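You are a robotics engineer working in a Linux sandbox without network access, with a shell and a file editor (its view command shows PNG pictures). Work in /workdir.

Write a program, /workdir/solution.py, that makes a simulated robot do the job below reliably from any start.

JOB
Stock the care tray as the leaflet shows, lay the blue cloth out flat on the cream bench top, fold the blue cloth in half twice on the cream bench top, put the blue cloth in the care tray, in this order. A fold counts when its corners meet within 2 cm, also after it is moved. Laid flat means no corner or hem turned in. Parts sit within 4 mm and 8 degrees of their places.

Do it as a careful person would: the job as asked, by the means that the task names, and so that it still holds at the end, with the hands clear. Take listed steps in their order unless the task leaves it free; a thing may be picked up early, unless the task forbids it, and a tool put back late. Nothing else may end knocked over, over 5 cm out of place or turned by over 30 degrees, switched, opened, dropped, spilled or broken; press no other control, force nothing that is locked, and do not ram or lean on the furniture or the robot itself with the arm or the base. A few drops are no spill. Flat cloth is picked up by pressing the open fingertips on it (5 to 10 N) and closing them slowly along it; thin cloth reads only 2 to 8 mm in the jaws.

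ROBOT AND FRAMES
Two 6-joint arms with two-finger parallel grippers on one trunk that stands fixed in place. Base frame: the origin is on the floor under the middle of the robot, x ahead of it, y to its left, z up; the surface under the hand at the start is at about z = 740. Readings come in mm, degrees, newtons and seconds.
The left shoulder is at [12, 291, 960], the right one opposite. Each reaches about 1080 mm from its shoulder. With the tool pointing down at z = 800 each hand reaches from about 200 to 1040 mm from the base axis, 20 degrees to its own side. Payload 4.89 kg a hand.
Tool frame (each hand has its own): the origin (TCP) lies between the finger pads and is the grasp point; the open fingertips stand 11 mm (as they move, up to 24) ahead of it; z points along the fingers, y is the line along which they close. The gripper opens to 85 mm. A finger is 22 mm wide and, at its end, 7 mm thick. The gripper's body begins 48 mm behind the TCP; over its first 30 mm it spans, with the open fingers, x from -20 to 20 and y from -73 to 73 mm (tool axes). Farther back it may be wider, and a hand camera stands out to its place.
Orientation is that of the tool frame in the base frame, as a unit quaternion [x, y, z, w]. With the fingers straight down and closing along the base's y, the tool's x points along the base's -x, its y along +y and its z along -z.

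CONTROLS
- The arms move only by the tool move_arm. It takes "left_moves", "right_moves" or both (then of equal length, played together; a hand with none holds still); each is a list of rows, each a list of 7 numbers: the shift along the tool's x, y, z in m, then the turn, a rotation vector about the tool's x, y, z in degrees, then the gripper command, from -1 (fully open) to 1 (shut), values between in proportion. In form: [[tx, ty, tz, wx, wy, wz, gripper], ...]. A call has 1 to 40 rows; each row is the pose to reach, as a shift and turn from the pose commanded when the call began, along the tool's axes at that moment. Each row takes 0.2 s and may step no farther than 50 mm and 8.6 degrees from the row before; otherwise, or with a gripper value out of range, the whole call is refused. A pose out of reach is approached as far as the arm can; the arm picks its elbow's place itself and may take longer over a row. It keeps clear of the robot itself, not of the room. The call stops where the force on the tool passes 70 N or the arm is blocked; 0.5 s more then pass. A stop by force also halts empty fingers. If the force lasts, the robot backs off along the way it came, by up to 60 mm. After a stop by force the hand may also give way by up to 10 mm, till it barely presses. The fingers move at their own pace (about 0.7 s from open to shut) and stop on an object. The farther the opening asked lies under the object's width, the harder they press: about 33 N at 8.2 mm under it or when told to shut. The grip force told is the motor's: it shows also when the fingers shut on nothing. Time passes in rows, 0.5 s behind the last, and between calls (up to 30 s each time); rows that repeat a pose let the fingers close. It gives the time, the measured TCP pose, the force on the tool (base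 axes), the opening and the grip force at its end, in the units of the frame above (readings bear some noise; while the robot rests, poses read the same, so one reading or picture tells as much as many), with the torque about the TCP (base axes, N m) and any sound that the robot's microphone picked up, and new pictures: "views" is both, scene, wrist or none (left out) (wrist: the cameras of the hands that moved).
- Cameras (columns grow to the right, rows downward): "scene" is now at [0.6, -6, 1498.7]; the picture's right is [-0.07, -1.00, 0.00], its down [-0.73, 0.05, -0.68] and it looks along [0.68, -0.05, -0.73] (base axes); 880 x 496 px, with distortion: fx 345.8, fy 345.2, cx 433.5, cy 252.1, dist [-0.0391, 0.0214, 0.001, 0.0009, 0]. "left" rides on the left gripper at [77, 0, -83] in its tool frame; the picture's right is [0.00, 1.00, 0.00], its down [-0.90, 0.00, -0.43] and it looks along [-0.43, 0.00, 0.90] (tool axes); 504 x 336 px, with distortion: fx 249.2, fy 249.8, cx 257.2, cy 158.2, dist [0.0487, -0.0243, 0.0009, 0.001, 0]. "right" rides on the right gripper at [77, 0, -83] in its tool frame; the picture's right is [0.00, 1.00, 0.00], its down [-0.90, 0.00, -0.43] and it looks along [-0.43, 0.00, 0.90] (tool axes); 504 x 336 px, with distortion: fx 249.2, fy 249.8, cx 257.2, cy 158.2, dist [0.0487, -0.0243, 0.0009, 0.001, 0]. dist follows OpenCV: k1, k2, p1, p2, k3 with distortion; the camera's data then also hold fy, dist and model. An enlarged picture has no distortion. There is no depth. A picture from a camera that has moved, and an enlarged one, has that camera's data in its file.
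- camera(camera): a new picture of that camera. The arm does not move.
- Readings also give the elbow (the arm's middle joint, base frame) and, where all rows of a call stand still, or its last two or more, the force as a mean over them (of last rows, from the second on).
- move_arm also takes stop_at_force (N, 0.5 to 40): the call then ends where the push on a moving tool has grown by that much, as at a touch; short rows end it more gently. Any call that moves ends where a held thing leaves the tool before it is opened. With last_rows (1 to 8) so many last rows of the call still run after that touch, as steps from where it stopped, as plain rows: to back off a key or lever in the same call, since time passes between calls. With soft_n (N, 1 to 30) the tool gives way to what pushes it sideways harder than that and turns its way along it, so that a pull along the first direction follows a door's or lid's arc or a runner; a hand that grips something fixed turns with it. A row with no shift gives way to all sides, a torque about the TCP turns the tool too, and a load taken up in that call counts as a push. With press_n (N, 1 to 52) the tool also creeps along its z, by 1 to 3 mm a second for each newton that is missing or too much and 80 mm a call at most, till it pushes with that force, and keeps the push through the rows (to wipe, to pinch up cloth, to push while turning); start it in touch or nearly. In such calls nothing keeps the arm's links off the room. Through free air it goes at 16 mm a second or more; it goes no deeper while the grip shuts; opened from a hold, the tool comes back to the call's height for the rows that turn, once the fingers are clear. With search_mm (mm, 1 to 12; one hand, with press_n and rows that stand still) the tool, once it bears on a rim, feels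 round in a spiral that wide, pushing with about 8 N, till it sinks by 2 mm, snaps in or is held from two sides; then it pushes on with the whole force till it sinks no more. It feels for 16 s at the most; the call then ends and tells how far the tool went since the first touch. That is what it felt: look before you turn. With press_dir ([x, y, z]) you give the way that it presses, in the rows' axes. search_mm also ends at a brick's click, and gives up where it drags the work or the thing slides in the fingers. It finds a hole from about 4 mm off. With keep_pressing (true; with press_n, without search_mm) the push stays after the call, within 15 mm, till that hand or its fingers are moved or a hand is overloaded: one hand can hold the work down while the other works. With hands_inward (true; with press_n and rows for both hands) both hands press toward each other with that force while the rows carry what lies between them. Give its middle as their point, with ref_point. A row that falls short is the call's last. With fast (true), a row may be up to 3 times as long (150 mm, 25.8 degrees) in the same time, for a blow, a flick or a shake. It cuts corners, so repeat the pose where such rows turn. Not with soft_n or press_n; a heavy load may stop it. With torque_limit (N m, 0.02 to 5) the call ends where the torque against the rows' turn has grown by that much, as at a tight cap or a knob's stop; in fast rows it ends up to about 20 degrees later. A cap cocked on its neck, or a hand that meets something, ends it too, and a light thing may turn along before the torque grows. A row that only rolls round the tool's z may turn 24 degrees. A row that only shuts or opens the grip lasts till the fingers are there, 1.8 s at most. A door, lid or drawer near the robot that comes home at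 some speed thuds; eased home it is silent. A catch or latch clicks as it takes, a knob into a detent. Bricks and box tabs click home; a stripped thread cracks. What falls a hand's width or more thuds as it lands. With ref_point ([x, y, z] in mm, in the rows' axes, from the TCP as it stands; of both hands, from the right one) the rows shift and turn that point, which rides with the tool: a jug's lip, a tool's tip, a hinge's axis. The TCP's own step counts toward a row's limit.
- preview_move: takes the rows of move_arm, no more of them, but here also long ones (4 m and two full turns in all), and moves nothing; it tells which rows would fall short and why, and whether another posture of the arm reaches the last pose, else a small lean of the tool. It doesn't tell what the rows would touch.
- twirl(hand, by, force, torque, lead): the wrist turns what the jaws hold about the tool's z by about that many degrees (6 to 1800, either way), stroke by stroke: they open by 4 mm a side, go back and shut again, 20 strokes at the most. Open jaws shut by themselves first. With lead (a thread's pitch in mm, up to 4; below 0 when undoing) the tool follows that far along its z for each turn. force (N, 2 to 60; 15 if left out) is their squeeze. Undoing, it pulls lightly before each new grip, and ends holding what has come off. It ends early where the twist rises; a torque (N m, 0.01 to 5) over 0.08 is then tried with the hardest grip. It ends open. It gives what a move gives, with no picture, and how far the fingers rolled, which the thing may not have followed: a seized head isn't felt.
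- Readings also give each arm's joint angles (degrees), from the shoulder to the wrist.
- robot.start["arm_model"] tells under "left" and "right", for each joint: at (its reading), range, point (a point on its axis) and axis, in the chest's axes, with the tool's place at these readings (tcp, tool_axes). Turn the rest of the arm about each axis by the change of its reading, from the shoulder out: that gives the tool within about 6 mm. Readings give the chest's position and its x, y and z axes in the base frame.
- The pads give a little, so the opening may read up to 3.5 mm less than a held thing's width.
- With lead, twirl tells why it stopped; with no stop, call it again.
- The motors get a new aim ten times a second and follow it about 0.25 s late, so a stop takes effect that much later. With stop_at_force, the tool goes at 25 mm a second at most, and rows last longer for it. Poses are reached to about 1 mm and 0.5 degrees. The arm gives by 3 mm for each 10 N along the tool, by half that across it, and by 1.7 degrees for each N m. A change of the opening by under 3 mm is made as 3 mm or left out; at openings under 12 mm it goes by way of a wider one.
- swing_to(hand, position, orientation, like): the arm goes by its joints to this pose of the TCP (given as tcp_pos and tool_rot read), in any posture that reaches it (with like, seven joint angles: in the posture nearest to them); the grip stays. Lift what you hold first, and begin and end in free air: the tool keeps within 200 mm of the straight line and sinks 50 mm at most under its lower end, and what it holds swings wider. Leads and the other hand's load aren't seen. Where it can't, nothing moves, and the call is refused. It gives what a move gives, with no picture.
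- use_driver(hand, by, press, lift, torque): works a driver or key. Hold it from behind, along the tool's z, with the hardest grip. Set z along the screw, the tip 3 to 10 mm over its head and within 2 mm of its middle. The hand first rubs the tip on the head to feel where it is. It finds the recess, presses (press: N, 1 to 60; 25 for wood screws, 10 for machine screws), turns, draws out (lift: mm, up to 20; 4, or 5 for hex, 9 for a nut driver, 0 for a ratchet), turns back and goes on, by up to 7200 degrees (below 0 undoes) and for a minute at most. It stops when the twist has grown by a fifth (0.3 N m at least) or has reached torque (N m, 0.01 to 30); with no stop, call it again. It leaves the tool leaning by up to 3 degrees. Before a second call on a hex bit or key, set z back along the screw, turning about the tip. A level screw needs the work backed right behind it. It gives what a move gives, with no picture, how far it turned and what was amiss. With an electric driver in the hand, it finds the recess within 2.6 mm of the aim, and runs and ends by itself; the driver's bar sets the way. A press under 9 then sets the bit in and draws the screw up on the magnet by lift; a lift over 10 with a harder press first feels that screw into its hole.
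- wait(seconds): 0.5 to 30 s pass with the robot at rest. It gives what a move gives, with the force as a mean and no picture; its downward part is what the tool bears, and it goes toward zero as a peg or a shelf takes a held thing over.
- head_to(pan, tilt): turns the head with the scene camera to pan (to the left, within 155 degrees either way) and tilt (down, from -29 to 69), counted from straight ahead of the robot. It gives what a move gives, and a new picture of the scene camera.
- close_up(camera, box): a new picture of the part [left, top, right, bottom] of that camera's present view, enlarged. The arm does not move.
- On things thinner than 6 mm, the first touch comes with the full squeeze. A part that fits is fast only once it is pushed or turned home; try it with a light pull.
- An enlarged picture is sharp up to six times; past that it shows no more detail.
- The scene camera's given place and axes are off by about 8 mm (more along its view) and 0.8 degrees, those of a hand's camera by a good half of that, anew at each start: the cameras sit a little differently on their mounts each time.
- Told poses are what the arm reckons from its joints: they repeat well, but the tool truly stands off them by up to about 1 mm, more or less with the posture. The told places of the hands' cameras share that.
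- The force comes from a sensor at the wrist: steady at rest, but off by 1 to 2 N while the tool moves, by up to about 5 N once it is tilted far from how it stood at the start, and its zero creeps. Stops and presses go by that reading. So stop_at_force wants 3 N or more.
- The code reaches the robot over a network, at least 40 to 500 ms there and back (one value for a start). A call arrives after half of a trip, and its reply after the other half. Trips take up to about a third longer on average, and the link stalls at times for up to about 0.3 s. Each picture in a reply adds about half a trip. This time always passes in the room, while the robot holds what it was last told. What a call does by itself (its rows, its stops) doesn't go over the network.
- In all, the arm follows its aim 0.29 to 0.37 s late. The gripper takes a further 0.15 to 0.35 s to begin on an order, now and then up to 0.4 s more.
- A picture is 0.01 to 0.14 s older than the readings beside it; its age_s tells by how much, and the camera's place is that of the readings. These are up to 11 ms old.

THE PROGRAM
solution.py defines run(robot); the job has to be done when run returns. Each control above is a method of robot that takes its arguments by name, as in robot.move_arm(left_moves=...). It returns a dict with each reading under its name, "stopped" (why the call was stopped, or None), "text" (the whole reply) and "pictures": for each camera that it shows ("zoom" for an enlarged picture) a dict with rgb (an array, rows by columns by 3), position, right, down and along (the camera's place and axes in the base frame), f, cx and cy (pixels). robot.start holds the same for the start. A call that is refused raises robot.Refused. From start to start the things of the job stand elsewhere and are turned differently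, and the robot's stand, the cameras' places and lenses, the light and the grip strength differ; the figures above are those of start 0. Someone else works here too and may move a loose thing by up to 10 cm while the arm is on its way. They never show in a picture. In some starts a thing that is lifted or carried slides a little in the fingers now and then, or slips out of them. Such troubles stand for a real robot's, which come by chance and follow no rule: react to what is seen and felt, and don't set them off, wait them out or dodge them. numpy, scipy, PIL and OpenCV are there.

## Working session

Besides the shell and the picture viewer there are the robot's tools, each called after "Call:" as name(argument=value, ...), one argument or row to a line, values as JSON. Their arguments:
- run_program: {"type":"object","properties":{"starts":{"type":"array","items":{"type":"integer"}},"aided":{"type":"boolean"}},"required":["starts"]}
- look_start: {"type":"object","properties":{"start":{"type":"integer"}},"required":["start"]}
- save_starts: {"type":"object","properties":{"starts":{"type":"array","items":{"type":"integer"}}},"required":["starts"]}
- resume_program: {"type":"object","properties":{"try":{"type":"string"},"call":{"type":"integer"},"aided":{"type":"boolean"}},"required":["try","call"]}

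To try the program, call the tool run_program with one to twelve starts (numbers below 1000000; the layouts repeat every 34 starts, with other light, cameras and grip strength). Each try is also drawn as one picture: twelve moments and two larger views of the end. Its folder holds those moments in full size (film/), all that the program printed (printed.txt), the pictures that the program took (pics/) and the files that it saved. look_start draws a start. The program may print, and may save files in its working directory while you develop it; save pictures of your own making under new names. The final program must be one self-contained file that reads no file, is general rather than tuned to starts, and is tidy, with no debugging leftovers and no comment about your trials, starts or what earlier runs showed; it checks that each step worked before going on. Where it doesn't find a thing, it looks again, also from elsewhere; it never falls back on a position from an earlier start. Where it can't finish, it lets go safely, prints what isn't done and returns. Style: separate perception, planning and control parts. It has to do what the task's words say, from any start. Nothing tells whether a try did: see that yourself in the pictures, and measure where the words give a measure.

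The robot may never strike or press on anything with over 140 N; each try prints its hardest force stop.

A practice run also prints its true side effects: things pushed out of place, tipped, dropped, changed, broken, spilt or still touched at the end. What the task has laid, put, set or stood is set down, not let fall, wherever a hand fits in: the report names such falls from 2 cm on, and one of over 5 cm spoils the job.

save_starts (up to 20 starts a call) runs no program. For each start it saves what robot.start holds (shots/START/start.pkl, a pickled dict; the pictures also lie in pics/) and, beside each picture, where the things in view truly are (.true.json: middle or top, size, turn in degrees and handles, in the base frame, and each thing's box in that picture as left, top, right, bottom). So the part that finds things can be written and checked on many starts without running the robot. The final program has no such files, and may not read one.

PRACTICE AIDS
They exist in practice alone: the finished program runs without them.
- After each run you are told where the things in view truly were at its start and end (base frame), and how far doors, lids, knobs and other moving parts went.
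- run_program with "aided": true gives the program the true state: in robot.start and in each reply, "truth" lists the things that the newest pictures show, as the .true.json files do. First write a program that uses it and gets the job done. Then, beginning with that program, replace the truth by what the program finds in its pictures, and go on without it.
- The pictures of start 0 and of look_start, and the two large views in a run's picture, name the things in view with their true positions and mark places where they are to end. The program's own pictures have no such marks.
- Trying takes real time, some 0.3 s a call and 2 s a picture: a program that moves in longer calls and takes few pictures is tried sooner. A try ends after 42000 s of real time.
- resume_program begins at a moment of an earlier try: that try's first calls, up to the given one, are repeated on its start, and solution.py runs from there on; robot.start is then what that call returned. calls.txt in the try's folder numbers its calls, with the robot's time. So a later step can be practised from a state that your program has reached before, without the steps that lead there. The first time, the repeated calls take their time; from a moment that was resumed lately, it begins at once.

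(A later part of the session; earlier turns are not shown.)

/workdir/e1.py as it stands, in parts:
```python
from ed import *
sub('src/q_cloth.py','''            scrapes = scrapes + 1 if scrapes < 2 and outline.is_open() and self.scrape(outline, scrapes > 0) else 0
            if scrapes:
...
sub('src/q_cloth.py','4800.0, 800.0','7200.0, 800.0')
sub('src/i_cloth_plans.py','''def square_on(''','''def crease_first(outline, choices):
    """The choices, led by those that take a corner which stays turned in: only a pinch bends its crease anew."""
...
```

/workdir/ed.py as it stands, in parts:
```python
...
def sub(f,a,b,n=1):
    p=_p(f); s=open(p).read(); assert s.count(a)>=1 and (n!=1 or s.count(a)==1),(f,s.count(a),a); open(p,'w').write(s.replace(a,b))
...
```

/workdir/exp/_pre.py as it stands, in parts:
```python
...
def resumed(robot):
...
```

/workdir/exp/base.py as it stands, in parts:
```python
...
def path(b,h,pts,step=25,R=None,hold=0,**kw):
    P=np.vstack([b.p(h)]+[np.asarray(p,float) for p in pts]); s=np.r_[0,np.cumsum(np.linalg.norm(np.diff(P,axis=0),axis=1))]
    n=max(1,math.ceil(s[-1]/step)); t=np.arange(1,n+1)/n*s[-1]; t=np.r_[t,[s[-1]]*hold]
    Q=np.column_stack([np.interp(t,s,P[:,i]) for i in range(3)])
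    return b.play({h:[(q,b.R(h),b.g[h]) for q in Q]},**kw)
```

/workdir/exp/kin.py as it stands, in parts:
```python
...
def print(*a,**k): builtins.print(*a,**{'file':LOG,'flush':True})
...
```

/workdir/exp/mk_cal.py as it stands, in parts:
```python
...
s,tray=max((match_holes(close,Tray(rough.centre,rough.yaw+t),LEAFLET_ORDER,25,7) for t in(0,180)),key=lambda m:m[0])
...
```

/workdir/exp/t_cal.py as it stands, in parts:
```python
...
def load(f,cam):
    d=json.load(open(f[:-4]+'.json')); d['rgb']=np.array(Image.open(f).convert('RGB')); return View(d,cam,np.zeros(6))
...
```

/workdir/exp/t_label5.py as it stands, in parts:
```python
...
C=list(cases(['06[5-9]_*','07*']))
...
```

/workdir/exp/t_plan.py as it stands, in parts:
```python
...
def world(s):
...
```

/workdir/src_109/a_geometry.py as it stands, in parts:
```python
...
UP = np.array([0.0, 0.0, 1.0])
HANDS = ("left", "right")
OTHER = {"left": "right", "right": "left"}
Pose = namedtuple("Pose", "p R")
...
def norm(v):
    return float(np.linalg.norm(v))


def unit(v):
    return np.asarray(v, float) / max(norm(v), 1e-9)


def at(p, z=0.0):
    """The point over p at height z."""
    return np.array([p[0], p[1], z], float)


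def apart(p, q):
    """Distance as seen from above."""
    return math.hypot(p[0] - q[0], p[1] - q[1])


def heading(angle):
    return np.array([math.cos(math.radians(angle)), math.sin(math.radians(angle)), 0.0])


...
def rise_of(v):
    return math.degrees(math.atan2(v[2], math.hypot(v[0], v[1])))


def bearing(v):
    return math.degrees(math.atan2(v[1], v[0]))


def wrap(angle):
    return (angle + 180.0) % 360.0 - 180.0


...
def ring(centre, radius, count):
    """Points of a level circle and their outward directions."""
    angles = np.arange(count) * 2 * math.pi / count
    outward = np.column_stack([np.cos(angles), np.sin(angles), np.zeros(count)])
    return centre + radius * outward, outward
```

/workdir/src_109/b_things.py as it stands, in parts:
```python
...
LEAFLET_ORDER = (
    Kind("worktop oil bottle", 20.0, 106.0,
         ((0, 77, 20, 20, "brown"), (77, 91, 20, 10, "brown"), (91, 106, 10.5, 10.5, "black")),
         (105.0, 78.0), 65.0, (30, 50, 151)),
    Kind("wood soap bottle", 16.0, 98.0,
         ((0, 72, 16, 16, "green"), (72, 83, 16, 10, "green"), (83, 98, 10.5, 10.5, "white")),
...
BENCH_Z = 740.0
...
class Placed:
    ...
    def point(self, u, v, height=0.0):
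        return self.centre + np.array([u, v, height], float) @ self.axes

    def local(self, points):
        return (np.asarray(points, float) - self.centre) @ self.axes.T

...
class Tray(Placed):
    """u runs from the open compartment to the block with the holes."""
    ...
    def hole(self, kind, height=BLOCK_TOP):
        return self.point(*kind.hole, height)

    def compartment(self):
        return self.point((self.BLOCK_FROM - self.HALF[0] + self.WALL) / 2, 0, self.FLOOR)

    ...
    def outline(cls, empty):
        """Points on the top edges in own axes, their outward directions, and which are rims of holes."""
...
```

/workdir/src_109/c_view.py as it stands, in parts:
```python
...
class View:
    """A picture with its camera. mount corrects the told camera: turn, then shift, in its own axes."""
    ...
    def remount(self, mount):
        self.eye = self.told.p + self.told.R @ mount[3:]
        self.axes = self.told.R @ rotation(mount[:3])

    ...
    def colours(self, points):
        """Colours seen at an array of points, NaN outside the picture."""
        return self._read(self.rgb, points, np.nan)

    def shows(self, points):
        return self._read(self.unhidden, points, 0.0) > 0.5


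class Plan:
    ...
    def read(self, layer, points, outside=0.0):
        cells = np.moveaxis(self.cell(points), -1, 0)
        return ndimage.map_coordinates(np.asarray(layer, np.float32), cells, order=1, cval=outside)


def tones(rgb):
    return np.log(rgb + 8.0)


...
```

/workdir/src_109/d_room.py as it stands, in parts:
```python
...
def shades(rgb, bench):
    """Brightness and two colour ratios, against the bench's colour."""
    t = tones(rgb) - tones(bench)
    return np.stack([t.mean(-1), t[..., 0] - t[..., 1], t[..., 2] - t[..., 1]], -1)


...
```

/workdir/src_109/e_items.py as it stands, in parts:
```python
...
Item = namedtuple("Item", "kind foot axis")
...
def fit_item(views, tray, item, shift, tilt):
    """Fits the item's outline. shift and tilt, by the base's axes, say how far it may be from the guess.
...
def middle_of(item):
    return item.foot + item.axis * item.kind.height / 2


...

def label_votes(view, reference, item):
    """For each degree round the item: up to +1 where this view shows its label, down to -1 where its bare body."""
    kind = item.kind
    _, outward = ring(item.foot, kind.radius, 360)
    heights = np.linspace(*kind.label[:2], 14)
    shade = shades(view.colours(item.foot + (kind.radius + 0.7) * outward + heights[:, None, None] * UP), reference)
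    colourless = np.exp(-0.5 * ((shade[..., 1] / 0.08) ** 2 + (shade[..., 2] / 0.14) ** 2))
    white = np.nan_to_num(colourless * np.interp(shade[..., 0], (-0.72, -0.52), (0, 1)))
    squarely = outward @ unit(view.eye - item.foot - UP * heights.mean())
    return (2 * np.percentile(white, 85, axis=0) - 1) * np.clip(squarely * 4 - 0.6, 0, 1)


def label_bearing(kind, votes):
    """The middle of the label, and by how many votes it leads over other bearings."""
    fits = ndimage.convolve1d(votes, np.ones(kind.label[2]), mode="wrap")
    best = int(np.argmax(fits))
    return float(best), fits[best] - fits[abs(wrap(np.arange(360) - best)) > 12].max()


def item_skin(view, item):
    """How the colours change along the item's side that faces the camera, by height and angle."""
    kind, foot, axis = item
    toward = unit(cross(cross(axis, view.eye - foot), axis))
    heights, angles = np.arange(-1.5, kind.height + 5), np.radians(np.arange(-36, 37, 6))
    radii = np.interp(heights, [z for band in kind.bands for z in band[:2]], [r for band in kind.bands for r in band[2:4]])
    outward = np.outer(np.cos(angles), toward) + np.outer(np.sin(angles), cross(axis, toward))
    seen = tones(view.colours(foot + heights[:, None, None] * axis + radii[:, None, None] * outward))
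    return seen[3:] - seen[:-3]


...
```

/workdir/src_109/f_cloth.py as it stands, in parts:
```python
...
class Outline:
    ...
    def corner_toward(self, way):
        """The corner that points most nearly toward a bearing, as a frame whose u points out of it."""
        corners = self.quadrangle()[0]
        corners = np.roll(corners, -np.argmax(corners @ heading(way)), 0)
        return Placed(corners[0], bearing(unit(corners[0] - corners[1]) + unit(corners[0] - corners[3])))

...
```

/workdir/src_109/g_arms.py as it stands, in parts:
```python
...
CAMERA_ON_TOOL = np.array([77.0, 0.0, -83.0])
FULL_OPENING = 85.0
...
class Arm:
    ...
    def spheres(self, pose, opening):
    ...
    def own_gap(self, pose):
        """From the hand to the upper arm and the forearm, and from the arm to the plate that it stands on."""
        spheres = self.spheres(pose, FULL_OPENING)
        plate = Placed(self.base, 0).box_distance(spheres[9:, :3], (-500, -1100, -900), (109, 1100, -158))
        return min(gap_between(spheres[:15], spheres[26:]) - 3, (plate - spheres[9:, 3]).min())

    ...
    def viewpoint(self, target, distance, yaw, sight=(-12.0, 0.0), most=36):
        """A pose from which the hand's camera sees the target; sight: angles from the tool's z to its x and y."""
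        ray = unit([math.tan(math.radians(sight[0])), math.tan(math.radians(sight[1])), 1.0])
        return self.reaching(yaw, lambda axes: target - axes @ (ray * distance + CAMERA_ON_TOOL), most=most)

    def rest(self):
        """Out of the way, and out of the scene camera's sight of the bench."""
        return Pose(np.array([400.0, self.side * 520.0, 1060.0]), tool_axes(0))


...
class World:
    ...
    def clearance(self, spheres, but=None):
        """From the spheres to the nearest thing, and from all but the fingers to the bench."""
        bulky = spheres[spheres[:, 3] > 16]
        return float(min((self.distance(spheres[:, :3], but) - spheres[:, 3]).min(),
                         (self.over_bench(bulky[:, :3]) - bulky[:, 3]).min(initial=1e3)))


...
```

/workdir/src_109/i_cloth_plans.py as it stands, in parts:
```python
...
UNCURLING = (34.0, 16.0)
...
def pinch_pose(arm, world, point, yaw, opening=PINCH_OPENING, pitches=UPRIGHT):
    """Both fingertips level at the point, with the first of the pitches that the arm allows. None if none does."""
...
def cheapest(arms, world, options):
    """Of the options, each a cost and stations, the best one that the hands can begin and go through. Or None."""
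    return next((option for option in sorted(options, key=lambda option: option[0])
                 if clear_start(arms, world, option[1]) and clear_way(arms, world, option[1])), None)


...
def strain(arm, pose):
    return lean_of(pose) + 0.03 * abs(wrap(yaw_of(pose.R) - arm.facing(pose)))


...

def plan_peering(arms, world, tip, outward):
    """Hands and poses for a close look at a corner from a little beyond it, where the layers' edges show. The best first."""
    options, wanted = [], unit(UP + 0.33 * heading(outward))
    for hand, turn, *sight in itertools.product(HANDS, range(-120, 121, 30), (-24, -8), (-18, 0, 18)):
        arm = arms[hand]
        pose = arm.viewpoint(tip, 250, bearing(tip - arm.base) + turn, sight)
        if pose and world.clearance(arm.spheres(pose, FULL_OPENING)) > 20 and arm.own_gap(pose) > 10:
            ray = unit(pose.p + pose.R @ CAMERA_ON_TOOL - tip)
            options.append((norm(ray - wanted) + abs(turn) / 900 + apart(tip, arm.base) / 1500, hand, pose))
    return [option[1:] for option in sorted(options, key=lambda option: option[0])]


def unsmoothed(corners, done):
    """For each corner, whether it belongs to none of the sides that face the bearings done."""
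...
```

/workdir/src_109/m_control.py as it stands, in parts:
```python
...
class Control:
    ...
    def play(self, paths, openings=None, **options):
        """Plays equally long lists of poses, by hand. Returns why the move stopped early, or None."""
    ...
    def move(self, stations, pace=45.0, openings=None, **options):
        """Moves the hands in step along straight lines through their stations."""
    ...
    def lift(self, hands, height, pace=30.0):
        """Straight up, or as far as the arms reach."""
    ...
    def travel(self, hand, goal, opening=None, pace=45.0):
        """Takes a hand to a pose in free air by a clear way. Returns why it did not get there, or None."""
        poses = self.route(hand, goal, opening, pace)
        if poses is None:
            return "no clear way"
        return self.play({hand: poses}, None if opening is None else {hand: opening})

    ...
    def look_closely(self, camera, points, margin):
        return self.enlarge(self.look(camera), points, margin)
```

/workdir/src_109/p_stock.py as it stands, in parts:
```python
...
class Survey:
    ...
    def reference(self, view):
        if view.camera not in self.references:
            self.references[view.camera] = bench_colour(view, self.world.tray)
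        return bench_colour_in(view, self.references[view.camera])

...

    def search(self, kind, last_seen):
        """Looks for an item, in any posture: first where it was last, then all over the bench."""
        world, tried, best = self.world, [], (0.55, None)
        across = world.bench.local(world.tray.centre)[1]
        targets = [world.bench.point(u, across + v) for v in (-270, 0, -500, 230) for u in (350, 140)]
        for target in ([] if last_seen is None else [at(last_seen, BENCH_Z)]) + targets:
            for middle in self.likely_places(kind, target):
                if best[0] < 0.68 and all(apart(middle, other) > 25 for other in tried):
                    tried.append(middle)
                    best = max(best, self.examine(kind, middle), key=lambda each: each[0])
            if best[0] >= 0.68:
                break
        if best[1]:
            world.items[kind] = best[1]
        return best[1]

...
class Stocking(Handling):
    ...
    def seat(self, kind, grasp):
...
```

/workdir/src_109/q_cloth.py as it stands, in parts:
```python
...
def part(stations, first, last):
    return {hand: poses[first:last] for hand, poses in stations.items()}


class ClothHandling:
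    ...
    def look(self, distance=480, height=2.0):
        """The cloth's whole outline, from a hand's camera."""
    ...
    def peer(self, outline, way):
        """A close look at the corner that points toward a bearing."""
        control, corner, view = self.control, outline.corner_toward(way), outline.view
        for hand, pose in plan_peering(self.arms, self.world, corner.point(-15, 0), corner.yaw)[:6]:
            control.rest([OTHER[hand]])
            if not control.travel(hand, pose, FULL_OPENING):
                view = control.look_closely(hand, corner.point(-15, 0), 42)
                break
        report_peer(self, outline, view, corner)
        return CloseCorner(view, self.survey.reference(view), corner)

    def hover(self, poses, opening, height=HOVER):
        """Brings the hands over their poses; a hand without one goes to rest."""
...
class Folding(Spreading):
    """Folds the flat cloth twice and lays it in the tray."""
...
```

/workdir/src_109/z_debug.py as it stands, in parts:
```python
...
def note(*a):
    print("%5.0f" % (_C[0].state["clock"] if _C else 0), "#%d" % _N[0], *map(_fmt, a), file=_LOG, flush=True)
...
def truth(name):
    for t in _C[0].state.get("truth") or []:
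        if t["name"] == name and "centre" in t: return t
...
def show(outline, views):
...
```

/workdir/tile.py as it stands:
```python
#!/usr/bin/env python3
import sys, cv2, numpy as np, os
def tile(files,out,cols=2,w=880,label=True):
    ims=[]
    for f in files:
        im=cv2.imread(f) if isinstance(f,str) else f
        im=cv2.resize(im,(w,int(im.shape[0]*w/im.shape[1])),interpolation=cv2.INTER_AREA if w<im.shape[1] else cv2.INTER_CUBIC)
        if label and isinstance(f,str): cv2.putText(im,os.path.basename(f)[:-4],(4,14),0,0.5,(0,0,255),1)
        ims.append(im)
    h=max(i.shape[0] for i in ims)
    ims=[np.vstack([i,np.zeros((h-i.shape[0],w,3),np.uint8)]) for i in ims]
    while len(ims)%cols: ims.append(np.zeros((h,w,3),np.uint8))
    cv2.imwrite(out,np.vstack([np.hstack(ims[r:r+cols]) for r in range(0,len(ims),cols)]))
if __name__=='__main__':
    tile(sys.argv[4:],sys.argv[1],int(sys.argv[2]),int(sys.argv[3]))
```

```bash
cd /workdir && for s in 177 178 179 180; do python3 exp/mk_cal.py 109_start$s; done; python3 - <<'E'
from ed import *
sub('src/i_cloth_plans.py','''def plan_peering(arms, world, tip, outward):
    """Hands and poses for a close look at a corner from a little beyond it, where the layers' edges show. The best first."""
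    options, wanted = [], unit(UP + 0.33 * heading(outward))
    for hand, turn, *sight in itertools.product(HANDS, range(-120, 121, 30), (-24, -8), (-18, 0, 18)):
        arm = arms[hand]
        pose = arm.viewpoint(tip, 250, bearing(tip - arm.base) + turn, sight)
        if pose and world.clearance(arm.spheres(pose, FULL_OPENING)) > 20 and arm.own_gap(pose) > 10:
            ray = unit(pose.p + pose.R @ CAMERA_ON_TOOL - tip)
            options.append((norm(ray - wanted) + abs(turn) / 900 + apart(tip, arm.base) / 1500, hand, pose))
    return [option[1:] for option in sorted(options, key=lambda option: option[0])]


''','')
open('src/h_grasps.py','a').write('''

def plan_peering(arms, world, target, side, slant):
    """Hands and poses for a close look at the target from a bearing, so far aside for each mm up. The best first."""
    options, wanted = [], unit(UP + slant * heading(side))
    for hand, turn, *sight in itertools.product(HANDS, range(-120, 121, 30), (-24, -8), (-35, -18, 0, 18, 35)):
        arm = arms[hand]
        pose = arm.viewpoint(target, 250, bearing(target - arm.base) + turn, sight)
        if pose and world.clearance(arm.spheres(pose, FULL_OPENING)) > 20 and arm.own_gap(pose) > 10:
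            ray = unit(pose.p + pose.R @ CAMERA_ON_TOOL - target)
            options.append((norm(ray - wanted) + abs(turn) / 900 + apart(target, arm.base) / 1500, hand, pose))
    return [option[1:] for option in sorted(options, key=lambda option: option[0])]
''')
sub('src/p_stock.py','''    def search(self, kind, last_seen):''','''    def peer(self, target, size, side, slant):
        """A close view of what lies within size of the target, from a bearing and at a slant. None if there is none."""
        control = self.control
        for hand, pose in plan_peering(control.arms, self.world, target, side, slant)[:6]:
            control.rest([OTHER[hand]])
            if not control.travel(hand, pose, FULL_OPENING):
                return control.look_closely(hand, target, size)
        return None

    def search(self, kind, last_seen):''')
sub('src/q_cloth.py','''        """A close look at the corner that points toward a bearing."""
        control, corner, view = self.control, outline.corner_toward(way), outline.view
        for hand, pose in plan_peering(self.arms, self.world, corner.point(-15, 0), corner.yaw)[:6]:
            control.rest([OTHER[hand]])
            if not control.travel(hand, pose, FULL_OPENING):
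                view = control.look_closely(hand, corner.point(-15, 0), 42)
                break
''','''        """A close look at the corner that points toward a bearing, from a little beyond it, where the layers' edges show."""
        corner = outline.corner_toward(way)
        view = self.survey.peer(corner.point(-15, 0), 42, corner.yaw, 0.33) or outline.view
''')
E
cat > exp/u9.py <<'E'
def keep(tag, v, ref, extra):
    pickle.dump((extra, ref, v.rgb.astype(np.uint8), {a: b for a, b in vars(v).items() if a not in ("rgb", "unhidden", "told")}), open(tag + ".pkl", "wb"))
def run(robot):
    try:
        control, survey = resumed(robot); w = control.world; f = Folding(control, survey); f.steps_done = 3; n = [0]
        for i, kind in enumerate(LEAFLET_ORDER[:3]):
            for side in (75, -75):
                t0 = time.time()
                v = survey.peer(w.tray.hole(kind, 6 + kind.height / 2), 60, w.tray.yaw - 90 + side, 0.8)
                d = v.eye - w.tray.hole(kind); note("label view", kind.name, side, v.camera, wrap(bearing(d) - w.tray.yaw + 90), rise_of(d), time.time() - t0)
                keep("lab_%d_%d" % (i, side), v, survey.reference(v), (truth(kind.name), w.tray.centre, w.tray.yaw))
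        def state(tag, sides=(180,)):
            f.near = at(w.tray.compartment(), BENCH_Z); o = f.look(330, 10); C = own(); way = bearing(C.mean(0) - o.centre)
            c = f.peer(o, way); fr = c.frame
            for side in sides:
                v = survey.peer(fr.centre, 42, fr.yaw + side, 0.85); n[0] += 1
                d = v.eye - fr.centre; note("slant", v.camera, wrap(bearing(d) - fr.yaw), rise_of(d))
                keep("sl_%02d" % n[0], v, survey.reference(v), (fr.centre, fr.yaw, C, _PK[0]))
            note("STATE", tag, fr.local(C).round(), np.linalg.norm(C[:, None] - C, axis=2).max())
            return o, fr
        o, fr = state("start", (180, 90))
        wide, narrow = UNCURLING
        for rep in range(2):
            tip = at(fr.centre, BENCH_Z + 6 + 4); options = []
            for hand, turn in itertools.product(HANDS, (90, -90)):
                pose = pinch_pose(f.arms[hand], w, tip - heading(fr.yaw) * 29, fr.yaw + turn, wide)
                if pose: options.append((strain(f.arms[hand], pose), {hand: [Pose(pose.p - heading(fr.yaw) * b + UP * h, pose.R) for b, h in ((30, 8), (0, 8), (0, 3))]}))
            note("options", len(options))
            st = cheapest(f.arms, w, options)[1]
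            f.hover({h: p[0] for h, p in st.items()}, wide)
            control.move(part(st, 0, 1), 18); control.move(part(st, 1, None), 8)
            for openings in ((wide, wide, wide, narrow), (narrow, narrow, wide)):
                control.play({h: [control.pose(h)] * len(openings) for h in st}, dict.fromkeys(st, openings), press_n=6)
                control.look_closely(list(st)[0], tip, 50); note("  mid", fr.local(own()).round())
            control.lift(st, 60, 20)
            o, fr = state("uncurled")
    except Exception:
        note(traceback.format_exc())
E
./res.sh u9 109_start180
```

```text
[ 669.7 -243.   740. ] 273.78970893573006 [ 529.6 -100.   740. ]
[ 704.9 -209.   740. ] 269.3563158835024 [530.8 -51.  740. ]
[ 716.1 -127.2  740. ] 273.8534219641894 [529.2  50.  740. ]
[ 646.6 -115.8  740. ] 274.09041338356894 [482.  47. 740.]
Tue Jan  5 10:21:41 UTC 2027
```

Call:
resume_program(
  try="109_start180",
  call=726,
  aided=true,
)

```text
start 180: the program ran to its end; ended at 1369 s after 77 calls; force stops 0; side effects: none; picture: runs/112_start180/film.png
truly, at the start (base frame, mm): care tray middle [647.0, -115.0, 760.0], turned -86.0 degrees; worktop oil bottle middle [798.0, -370.0, 793.0], turned -179.0 degrees; wood soap bottle middle [849.0, -128.0, 789.0], turned 134.0 degrees; beeswax jar middle [635.0, -391.0, 766.0], turned -161.0 degrees; touch-up stick middle [869.0, -188.0, 775.0], turned -147.0 degrees; touch-up pen middle [809.0, -35.0, 776.0], turned -96.0 degrees; blue cloth middle [681.0, 215.0, 757.0], its own corners [[636.0, 325.0, 741.0], [649.0, 232.0, 746.0], [786.0, 138.0, 741.0], [610.0, 160.0, 741.0]], 25% lying open; cream bench top top [880.0, 50.0, 740.0], turned -90.0 degrees; care tray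 top [644.0, -70.0, 746.0], turned -86.0 degrees
truly, at the end (base frame, mm): care tray middle [647.0, -115.0, 760.0], turned -86.0 degrees; worktop oil bottle middle [732.0, -215.0, 799.0], turned -86.0 degrees; wood soap bottle middle [680.0, -218.0, 795.0], turned -86.0 degrees; beeswax jar middle [624.0, -222.0, 772.0], turned -86.0 degrees; touch-up stick middle [566.0, -201.0, 781.0], turned -177.0 degrees; touch-up pen middle [569.0, -251.0, 782.0], turned -76.0 degrees; blue cloth middle [635.0, -70.0, 749.0], its own corners [[571.0, -138.0, 760.0], [570.0, -142.0, 747.0], [572.0, -141.0, 748.0], [580.0, -143.0, 748.0]], 25% lying open; cream bench top top [880.0, 50.0, 740.0], turned -90.0 degrees; care tray top [644.0, -70.0, 746.0], turned -86.0 degrees; care kit leaflet middle [1067.0, -100.0, 873.0], turned -106.0 degrees
```

```bash
cd /workdir && python3 final.py use >/dev/null; R=runs/112_start180; cat $R/log.txt; python3 tile.py v/a.png 5 380 $(ls $R/pics/*_zoom.png)
```

```text
 1260 #5 label view worktop oil bottle 75 right 71.6 54.0 2.36
 1263 #8 label view worktop oil bottle -75 right -74.6 54.6 1.66
 1266 #11 label view wood soap bottle 75 right 72.7 53.9 2.15
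 1269 #14 label view wood soap bottle -75 right -73.7 54.9 1.93
 1272 #17 label view beeswax jar 75 right 73.2 51.3 2.05
 1275 #20 label view beeswax jar -75 right -71.9 51.9 2.03
 1278 #23 TRUE 0.25 [[572.,-136.,766.],[567.,-143.,747.],[570.,-142.,753.],[576.,-146.,753.]]
 1278 #23 edge 26 [482.,-68.2,740.] 0.00
 1282 #26 PEER3 (11 21) 14 
 1290 #30 slant left 177.8 50.9
 1299 #34 slant right 99.6 50.4
 1299 #34 STATE start [[-9.,-2.,16.],[-1.,-1.,-3.],[-3.,0.,3.],[-4.,8.,3.]] 20.9
 1299 #34 options 3
 1314 #41   mid [[-15.,-3.,-3.],[-13.,1.,-4.],[-15.,1.,-3.],[-16.,9.,-3.]]
 1316 #44   mid [[-4.,-5.,-3.],[-2.,0.,-4.],[-5.,0.,-3.],[-7.,8.,-3.]]
 1325 #49 TRUE 0.25 [[571.,-138.,760.],[569.,-143.,747.],[570.,-142.,748.],[578.,-144.,748.]]
 1325 #49 tray wrong 2
 1325 #49 edge 27 [479.7,-68.,740.] 0.01
 1329 #52 PEER3 (9 15) 9 
 1338 #56 slant left 176.5 50.2
 1338 #56 STATE uncurled [[-6.,-3.,10.],[-1.,-1.,-3.],[-3.,-1.,-2.],[-7.,7.,-2.]] 15.1
 1338 #56 options 3
 1346 #62   mid [[-15.,-4.,-3.],[-13.,1.,-4.],[-15.,1.,-3.],[-17.,8.,-3.]]
 1348 #65   mid [[-4.,-5.,-3.],[-3.,-1.,-4.],[-5.,0.,-3.],[-9.,8.,-3.]]
 1357 #70 TRUE 0.25 [[571.,-138.,760.],[570.,-142.,747.],[572.,-141.,748.],[580.,-143.,748.]]
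 1357 #70 tray wrong 1
 1357 #70 edge 26 [479.7,-67.5,740.] 0.02
 1361 #73 PEER3 (10 16) 7 
 1369 #77 slant left 176.3 50.0
 1369 #77 STATE uncurled [[-5.,-3.,10.],[-1.,-1.,-3.],[-3.,0.,-2.],[-7.,7.,-2.]] 15.8
```

View /workdir/v/a.png

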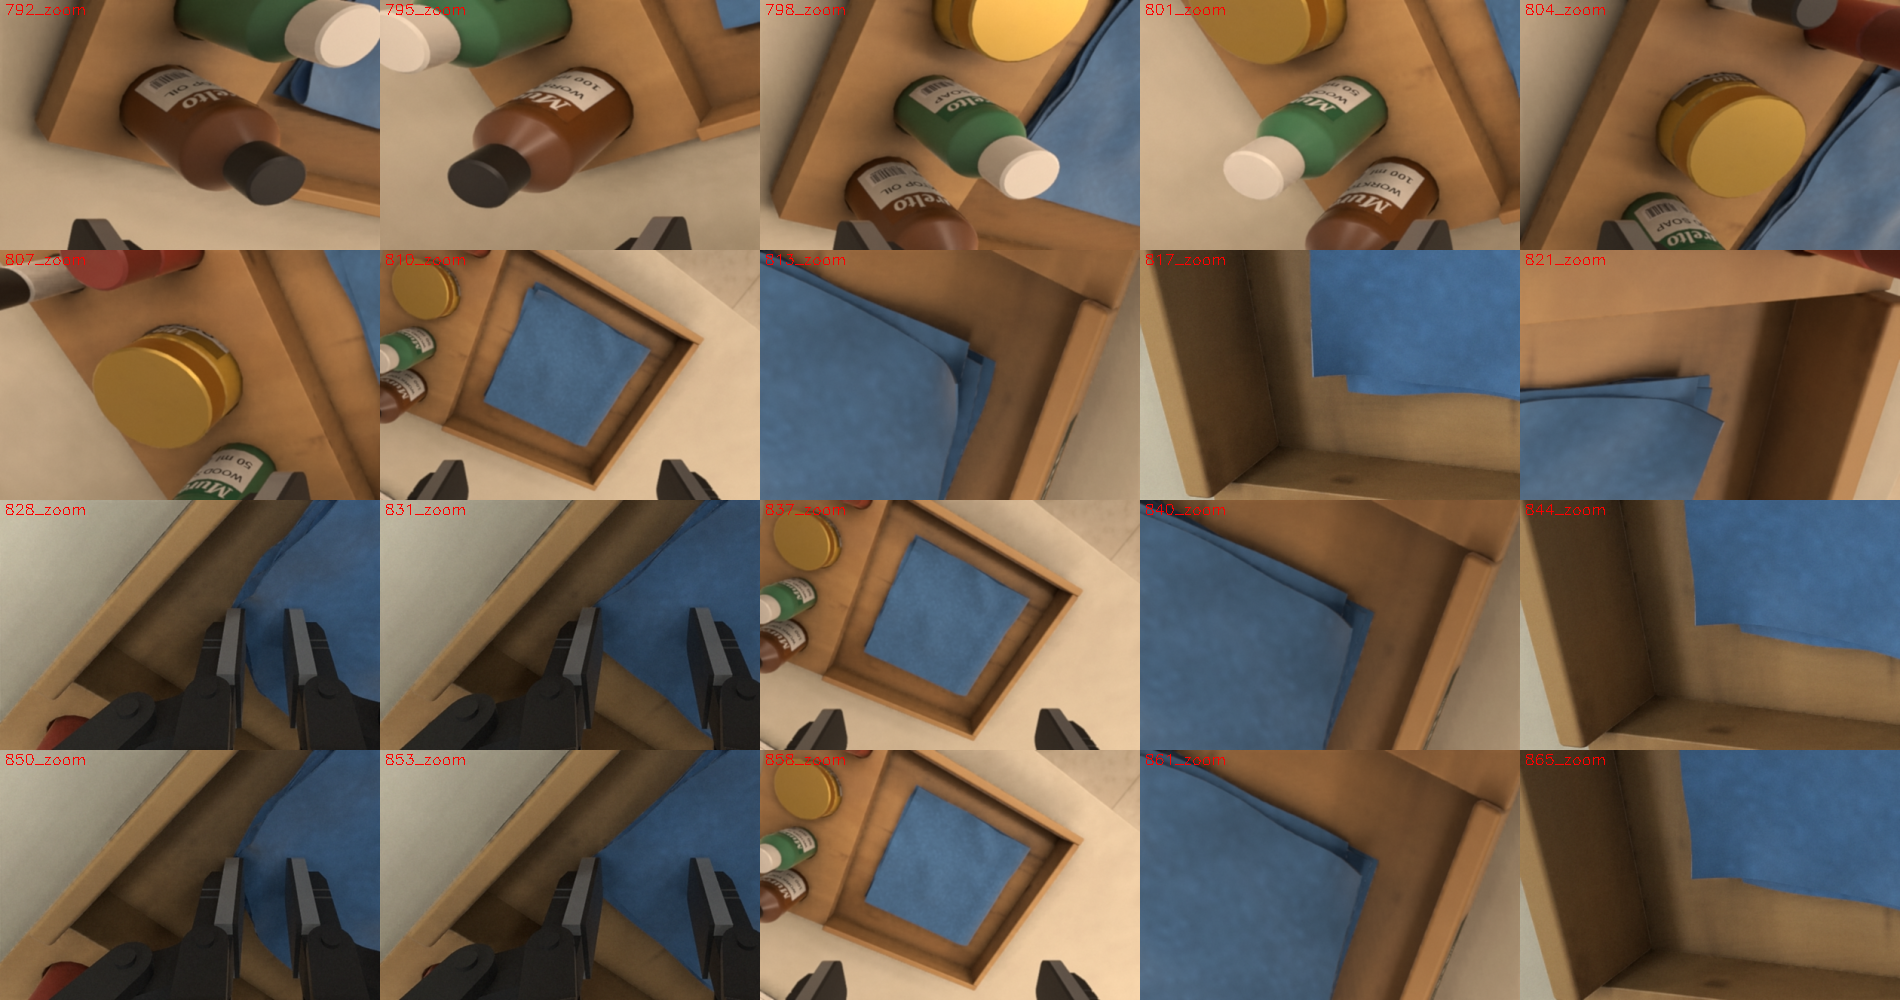

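```bash
cd /workdir && python3 - <<'E'
from ed import *
sub('src/e_items.py','''def label_votes(view, reference, item):
    """For each degree round the item: up to +1 where this view shows its label, down to -1 where its bare body."""
    kind = item.kind
    _, outward = ring(item.foot, kind.radius, 360)
    heights = np.linspace(*kind.label[:2], 14)
    shade = shades(view.colours(item.foot + (kind.radius + 0.7) * outward + heights[:, None, None] * UP), reference)
    colourless = np.exp(-0.5 * ((shade[..., 1] / 0.08) ** 2 + (shade[..., 2] / 0.14) ** 2))
    white = np.nan_to_num(colourless * np.interp(shade[..., 0], (-0.72, -0.52), (0, 1)))
    squarely = outward @ unit(view.eye - item.foot - UP * heights.mean())
    return (2 * np.percentile(white, 85, axis=0) - 1) * np.clip(squarely * 4 - 0.6, 0, 1)
''','''def girth(view, reference, item, heights):
    """The shades at these heights for each degree round the item, and how well the view shows each degree (0 to 1)."""
    _, outward = ring(item.foot, item.kind.radius, 360)
    points = item.foot + (item.kind.radius + 0.7) * outward + heights[:, None, None] * item.axis
    squarely = outward @ unit(view.eye - points.mean((0, 1)))
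    return shades(view.colours(points), reference), np.clip(squarely * 4 - 0.6, 0, 1)


def label_votes(view, reference, item):
    """For each degree round the item: up to +1 where this view shows its label, down to -1 where its bare body."""
    shade, shown = girth(view, reference, item, np.linspace(*item.kind.label[:2], 14))
    colourless = np.exp(-0.5 * ((shade[..., 1] / 0.08) ** 2 + (shade[..., 2] / 0.14) ** 2))
    white = np.nan_to_num(colourless * np.interp(shade[..., 0], (-0.72, -0.52), (0, 1)))
    return (2 * np.percentile(white, 85, axis=0) - 1) * shown
''')
E
cat > exp/t_lab4.py <<'E'
import sys,pickle; __name__='m'
exec(open('/workdir/exp/t_cal.py').read())
def kept(f):
    extra,ref,rgb,d=pickle.load(open(f,'rb')); v=View.__new__(View); vars(v).update(d); v.rgb=rgb.astype(np.float32); v.unhidden=np.ones(rgb.shape[:2],np.float32); return v,ref,extra
def unwrap(v,item,mid,lo=0,hi=None):
    k=item.kind; a=np.radians(mid+np.arange(-150,150,0.33)); h=np.arange(hi or k.height,lo,-0.25)
    o=np.stack([np.cos(a),np.sin(a),0*a],1)
    im=np.nan_to_num(v.colours(item.foot+(k.radius+0.7)*o+h[:,None,None]*item.axis))
    im*= (o@unit(v.eye-middle_of(item))>0.15)[None,:,None]
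    im=np.ascontiguousarray(np.clip(im*1.3,0,255).astype(np.uint8)[...,::-1])
    for d in(-75,0,75): im[:8,int((150+d)/.33)]=(0,0,255)
    for z in range(lo+5,hi,5): im[int((hi-z)*4),:20 if z%10 else 40]=255
    return im
if sys.argv[0].endswith('t_lab4.py'):
  rows=[]
  for f in sorted(glob.glob('runs/112_start180/lab_*.pkl')):
    v,ref,(t,c,yaw)=kept(f); k=LEAFLET_ORDER[int(f.split('lab_')[1][0])]; tray=Tray(c,yaw); seat=Item(k,tray.hole(k,6),UP)
    it,sh=fit_item([v],tray,seat,(1,1,1),0.7)
    print(k.name,sh,it.foot-seat.foot,[(wrap(a-t['yaw']+90),round(b,1)) for a,b in(label_bearing(k,label_votes(v,ref,i)) for i in(seat,it))])
    rows.append(np.hstack([unwrap(v,i,yaw-90,20,55) for i in(seat,it)]))
  cv2.imwrite('v/a.png',np.vstack(rows))
E
python3 exp/t_lab4.py; grep -n "def shades" -A28 src/d_room.py
```

```text
worktop oil bottle 0.921875 [ 0.3 -1.3 -0.3] [(2.0, np.float64(11.2)), (1.0, np.float64(11.3))]
worktop oil bottle 0.96875 [-1.1  1.5 -1.5] [(-1.0, np.float64(11.7)), (1.0, np.float64(12.0))]
wood soap bottle 0.921875 [ 0.1 -1.1 -0.1] [(3.0, np.float64(10.6)), (1.0, np.float64(10.5))]
wood soap bottle 0.953125 [-1.6  0.3  0.1] [(-2.0, np.float64(11.4)), (2.0, np.float64(11.8))]
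beeswax jar 0.9090909090909091 [ 0.1 -1.1  0.6] [(78.0, np.float64(0.0)), (78.0, np.float64(0.0))]
beeswax jar 0.7142857142857143 [-0.2  3.2  2.9] [(-137.0, np.float64(0.0)), (-136.0, np.float64(0.0))]
33:def shades(rgb, bench):
34-    """Brightness and two colour ratios, against the bench's colour."""
35-    t = tones(rgb) - tones(bench)
36-    return np.stack([t.mean(-1), t[..., 0] - t[..., 1], t[..., 2] - t[..., 1]], -1)
37-
38-
39-def likeness(shade, colour):
40-    middle, spread = COLOURS[colour]
41-    return np.nan_to_num(np.exp(-0.5 * (((shade - middle) / spread) ** 2).sum(-1) / 1.5))
42-
43-
44-def best_placing(plan, layers, yaws, allowed=None):
45-    """Slides and turns a pattern over the plan. layers: pairs of a map and the pattern's points on it.
46-
47-    Returns the best mean of the maps under the points, with its place and yaw."""
48-    best = (-np.inf, None, None)
49-    for yaw in yaws:
50-        axes = np.array([heading(yaw)[:2], heading(yaw + 90)[:2]])
51-        total = 0
52-        for layer, pattern in layers:
53-            cells = np.rint(np.asarray(pattern, float) @ axes / plan.step).astype(int)
54-            half = np.abs(cells).max()
55-            kernel = np.zeros((2 * half + 1,) * 2, np.float32)
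56-            np.add.at(kernel, tuple((cells + half).T), 1.0 / len(cells) / len(layers))
57-            total = total + cv2.filter2D(layer.astype(np.float32), -1, kernel, borderType=cv2.BORDER_CONSTANT)
58-        if allowed is not None:
59-            total = np.where(allowed, total, -np.inf)
60-        cell = np.unravel_index(np.argmax(total), total.shape)
61-        if total[cell] > best[0]:
```

View /workdir/v/a.png

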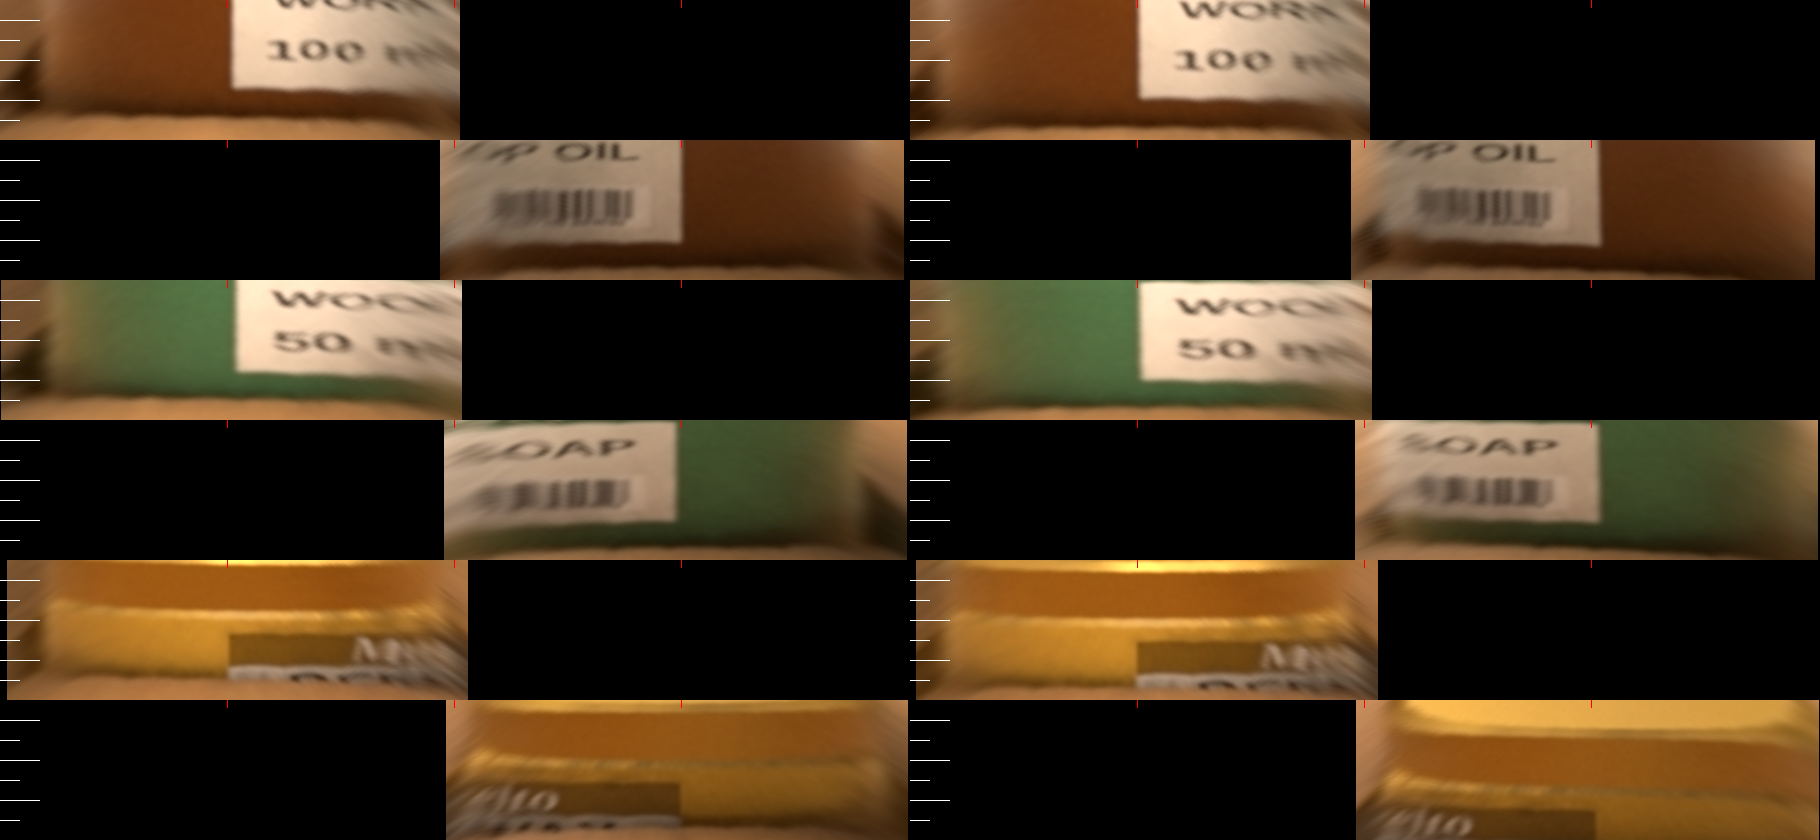

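```bash
cd /workdir && cp src_109/e_items.py src/e_items.py && python3 - <<'E'
from ed import *
sub('src/e_items.py','''def item_skin(view, item):''','''def label_start(view, item):
    """The bearing at which the label of a seated item begins, going anticlockwise over the side that the view shows."""
    kind, yaws = item.kind, bearing(view.eye - item.foot) + np.arange(-50, 51)
    heights = np.linspace(max(kind.label[0], Tray.BLOCK_TOP - Tray.FLOOR + 3), kind.label[1] + 9, 12)
    points = item.foot + (kind.radius + 0.7) * np.array([heading(yaw) for yaw in yaws]) + heights[:, None, None] * item.axis
    profile = tones(view.colours(points)).mean(0)
    steps = np.nan_to_num(abs(profile[6:] - profile[:-6]).mean(1))
    first = next(iter(np.flatnonzero(steps > max(0.17, 0.4 * steps.max()))), len(steps) - 1)
    return np.average(yaws[3:-3][first:first + 9], weights=steps[first:first + 9] ** 3 + 1e-9)


def item_skin(view, item):''')
E
cat > exp/t_lab5.py <<'E'
exec(open('/workdir/exp/t_lab4.py').read())
import io,contextlib
with contextlib.redirect_stdout(io.StringIO()): G={}; exec(open('exp/t_109.py').read(),G)
rows=[]
def test(tag,v,k,tray,yaw):
    seat=Item(k,tray.hole(k,6),UP); it,sh=fit_item([v],tray,seat,(1,1,0.3),0.7)
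    print(tag,k.name[:9],'%.2f'%sh,it.foot-seat.foot,'from %.0f rise %.0f'%(wrap(bearing(v.eye-it.foot)-yaw+90),rise_of(v.eye-it.foot)),np.array([wrap(label_start(v,i)+k.label[2]/2-yaw+90) for i in(seat,it)]))
for f in sorted(glob.glob('runs/112_start180/lab_*-75.pkl')):
    v,ref,(t,c,yaw)=kept(f); test('',v,LEAFLET_ORDER[int(f.split('lab_')[1][0])],Tray(c,yaw),t['yaw'])
for s in range(169,181):
    RUN='runs/109_start%d'%s; m,refs,pl,_,_=pickle.load(open(RUN+'/cal.pkl','rb')); t,I,C=G['D'][s]; tray=Tray(*pl[1])
    if apart(tray.centre,t[:2])>3: tray=Tray((*t[:2],740),t[2])
    fs=sorted(glob.glob(RUN+'/pics/*.png'),key=lambda f:(int(os.path.basename(f).split('_')[0]),f)); cam=fs[-4][:-4].split('_')[-1]; v=load(fs[-4],cam); v.remount(m[cam])
    for k,i in zip(LEAFLET_ORDER[:3],I): test(s,v,k,tray,i[2])
E
python3 exp/t_lab5.py
```

```text
 worktop o 0.92 [ 0.3 -1.3  0.1] from -75 rise 57 [1.7 0.7]
 wood soap 0.92 [ 0.1 -1.1 -0. ] from -74 rise 57 [3.2 1.3]
 beeswax j 0.88 [ 0.3 -1.6  0.1] from -72 rise 55 [39.9 -0.9]
169 worktop o 0.72 [ 0.3 -1.2  0.1] from -34 rise 56 [-0.8 -3. ]
169 wood soap 0.97 [ 0.  -0.4 -0. ] from -45 rise 62 [1.6 0.5]
169 beeswax j 0.94 [ 0.2 -0.5  0. ] from -63 rise 67 [ 0.2 -0.2]
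170 worktop o 0.61 [-0.8 -2.8  0.1] from -34 rise 56 [ 0.8 -3.8]
170 wood soap 0.89 [ 0.  -0.8  0.1] from -42 rise 62 [3.9 0.9]
170 beeswax j 0.97 [-0.8 -0.5  0. ] from -61 rise 68 [ 1.9 -0.6]
171 worktop o 0.59 [-1.  -3.4  0.1] from -34 rise 55 [-0.5 -4.1]
171 wood soap 0.98 [0.4 0.1 0. ] from -52 rise 61 [1.8 1.9]
171 beeswax j 1.00 [ 0.3 -0.8  0.1] from -61 rise 66 [42.  -0.4]
172 worktop o 0.69 [ 0.1 -2.5  0.1] from -32 rise 58 [ 0.6 -2.3]
172 wood soap 0.94 [-1.  -0.5  0.2] from -39 rise 65 [ 3.3 -1.2]
172 beeswax j 0.61 [ 0.2 -0.4  0. ] from -60 rise 71 [43.8 42.9]
173 worktop o 0.75 [-0.5 -1.5  0. ] from -55 rise 49 [-1.3 -3.4]
173 wood soap 0.66 [0.2 0.1 0.1] from -61 rise 52 [-0.5 -0.5]
173 beeswax j 0.82 [ 0.3 -1.4  0.1] from -76 rise 54 [-0.2 -0.4]
174 worktop o 0.64 [-0.2 -2.6  0.1] from -28 rise 60 [2.8 1.2]
174 wood soap 0.92 [-0.3 -0.6  0.1] from -40 rise 66 [ 2.1 -0.1]
174 beeswax j 0.52 [-0.4 -1.6  0. ] from -61 rise 72 [ 3.  60.7]
175 worktop o 0.77 [0.6 1.4 0. ] from -94 rise 58 [-4.4 -4.1]
175 wood soap 0.92 [-0.2  0.4  0. ] from -111 rise 57 [-4.6 -2.6]
175 beeswax j 0.70 [1.2 3.2 0.2] from -126 rise 53 [-4.3 -4.1]
176 worktop o 0.69 [ 0.5 -1.8  0. ] from -29 rise 57 [1.3 0.2]
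176 wood soap 0.95 [ 0.  -0.1  0.2] from -38 rise 63 [0.9 0.6]
176 beeswax j 0.88 [-1.1 -0.5  0. ] from -56 rise 69 [ 2.6 -0.5]
177 worktop o 0.73 [-0.7 -3.2  0.1] from -36 rise 55 [ 0.  -6.1]
177 wood soap 0.94 [-0.5 -0.2  0. ] from -45 rise 60 [1.8 0.7]
177 beeswax j 0.94 [ 0.  -0.5  0. ] from -65 rise 65 [1.7 0.8]
178 worktop o 0.58 [-0.8 -3.5  0.2] from -34 rise 56 [ 2.8 -3.7]
178 wood soap 0.98 [0.1 0.1 0.1] from -44 rise 62 [-1.9 -0.8]
178 beeswax j 0.94 [-0.4  0.7  0.1] from -62 rise 67 [-0.2 -0.4]
179 worktop o 0.61 [ 0.3 -1.6  0.1] from -34 rise 57 [-3.7 -4.1]
179 wood soap 0.94 [0.1 0.1 0.1] from -42 rise 62 [-0.8  0. ]
179 beeswax j 0.97 [0.2 0.2 0. ] from -60 rise 68 [-0.1  0.2]
180 worktop o 0.59 [ 0.1 -2.9  0.1] from -32 rise 57 [ 1.2 -2.5]
180 wood soap 0.95 [-0.3 -0.4  0.1] from -42 rise 63 [ 1.2 -1. ]
180 beeswax j 0.94 [ 0.2 -0.9  0. ] from -61 rise 69 [18.1  0.2]
```

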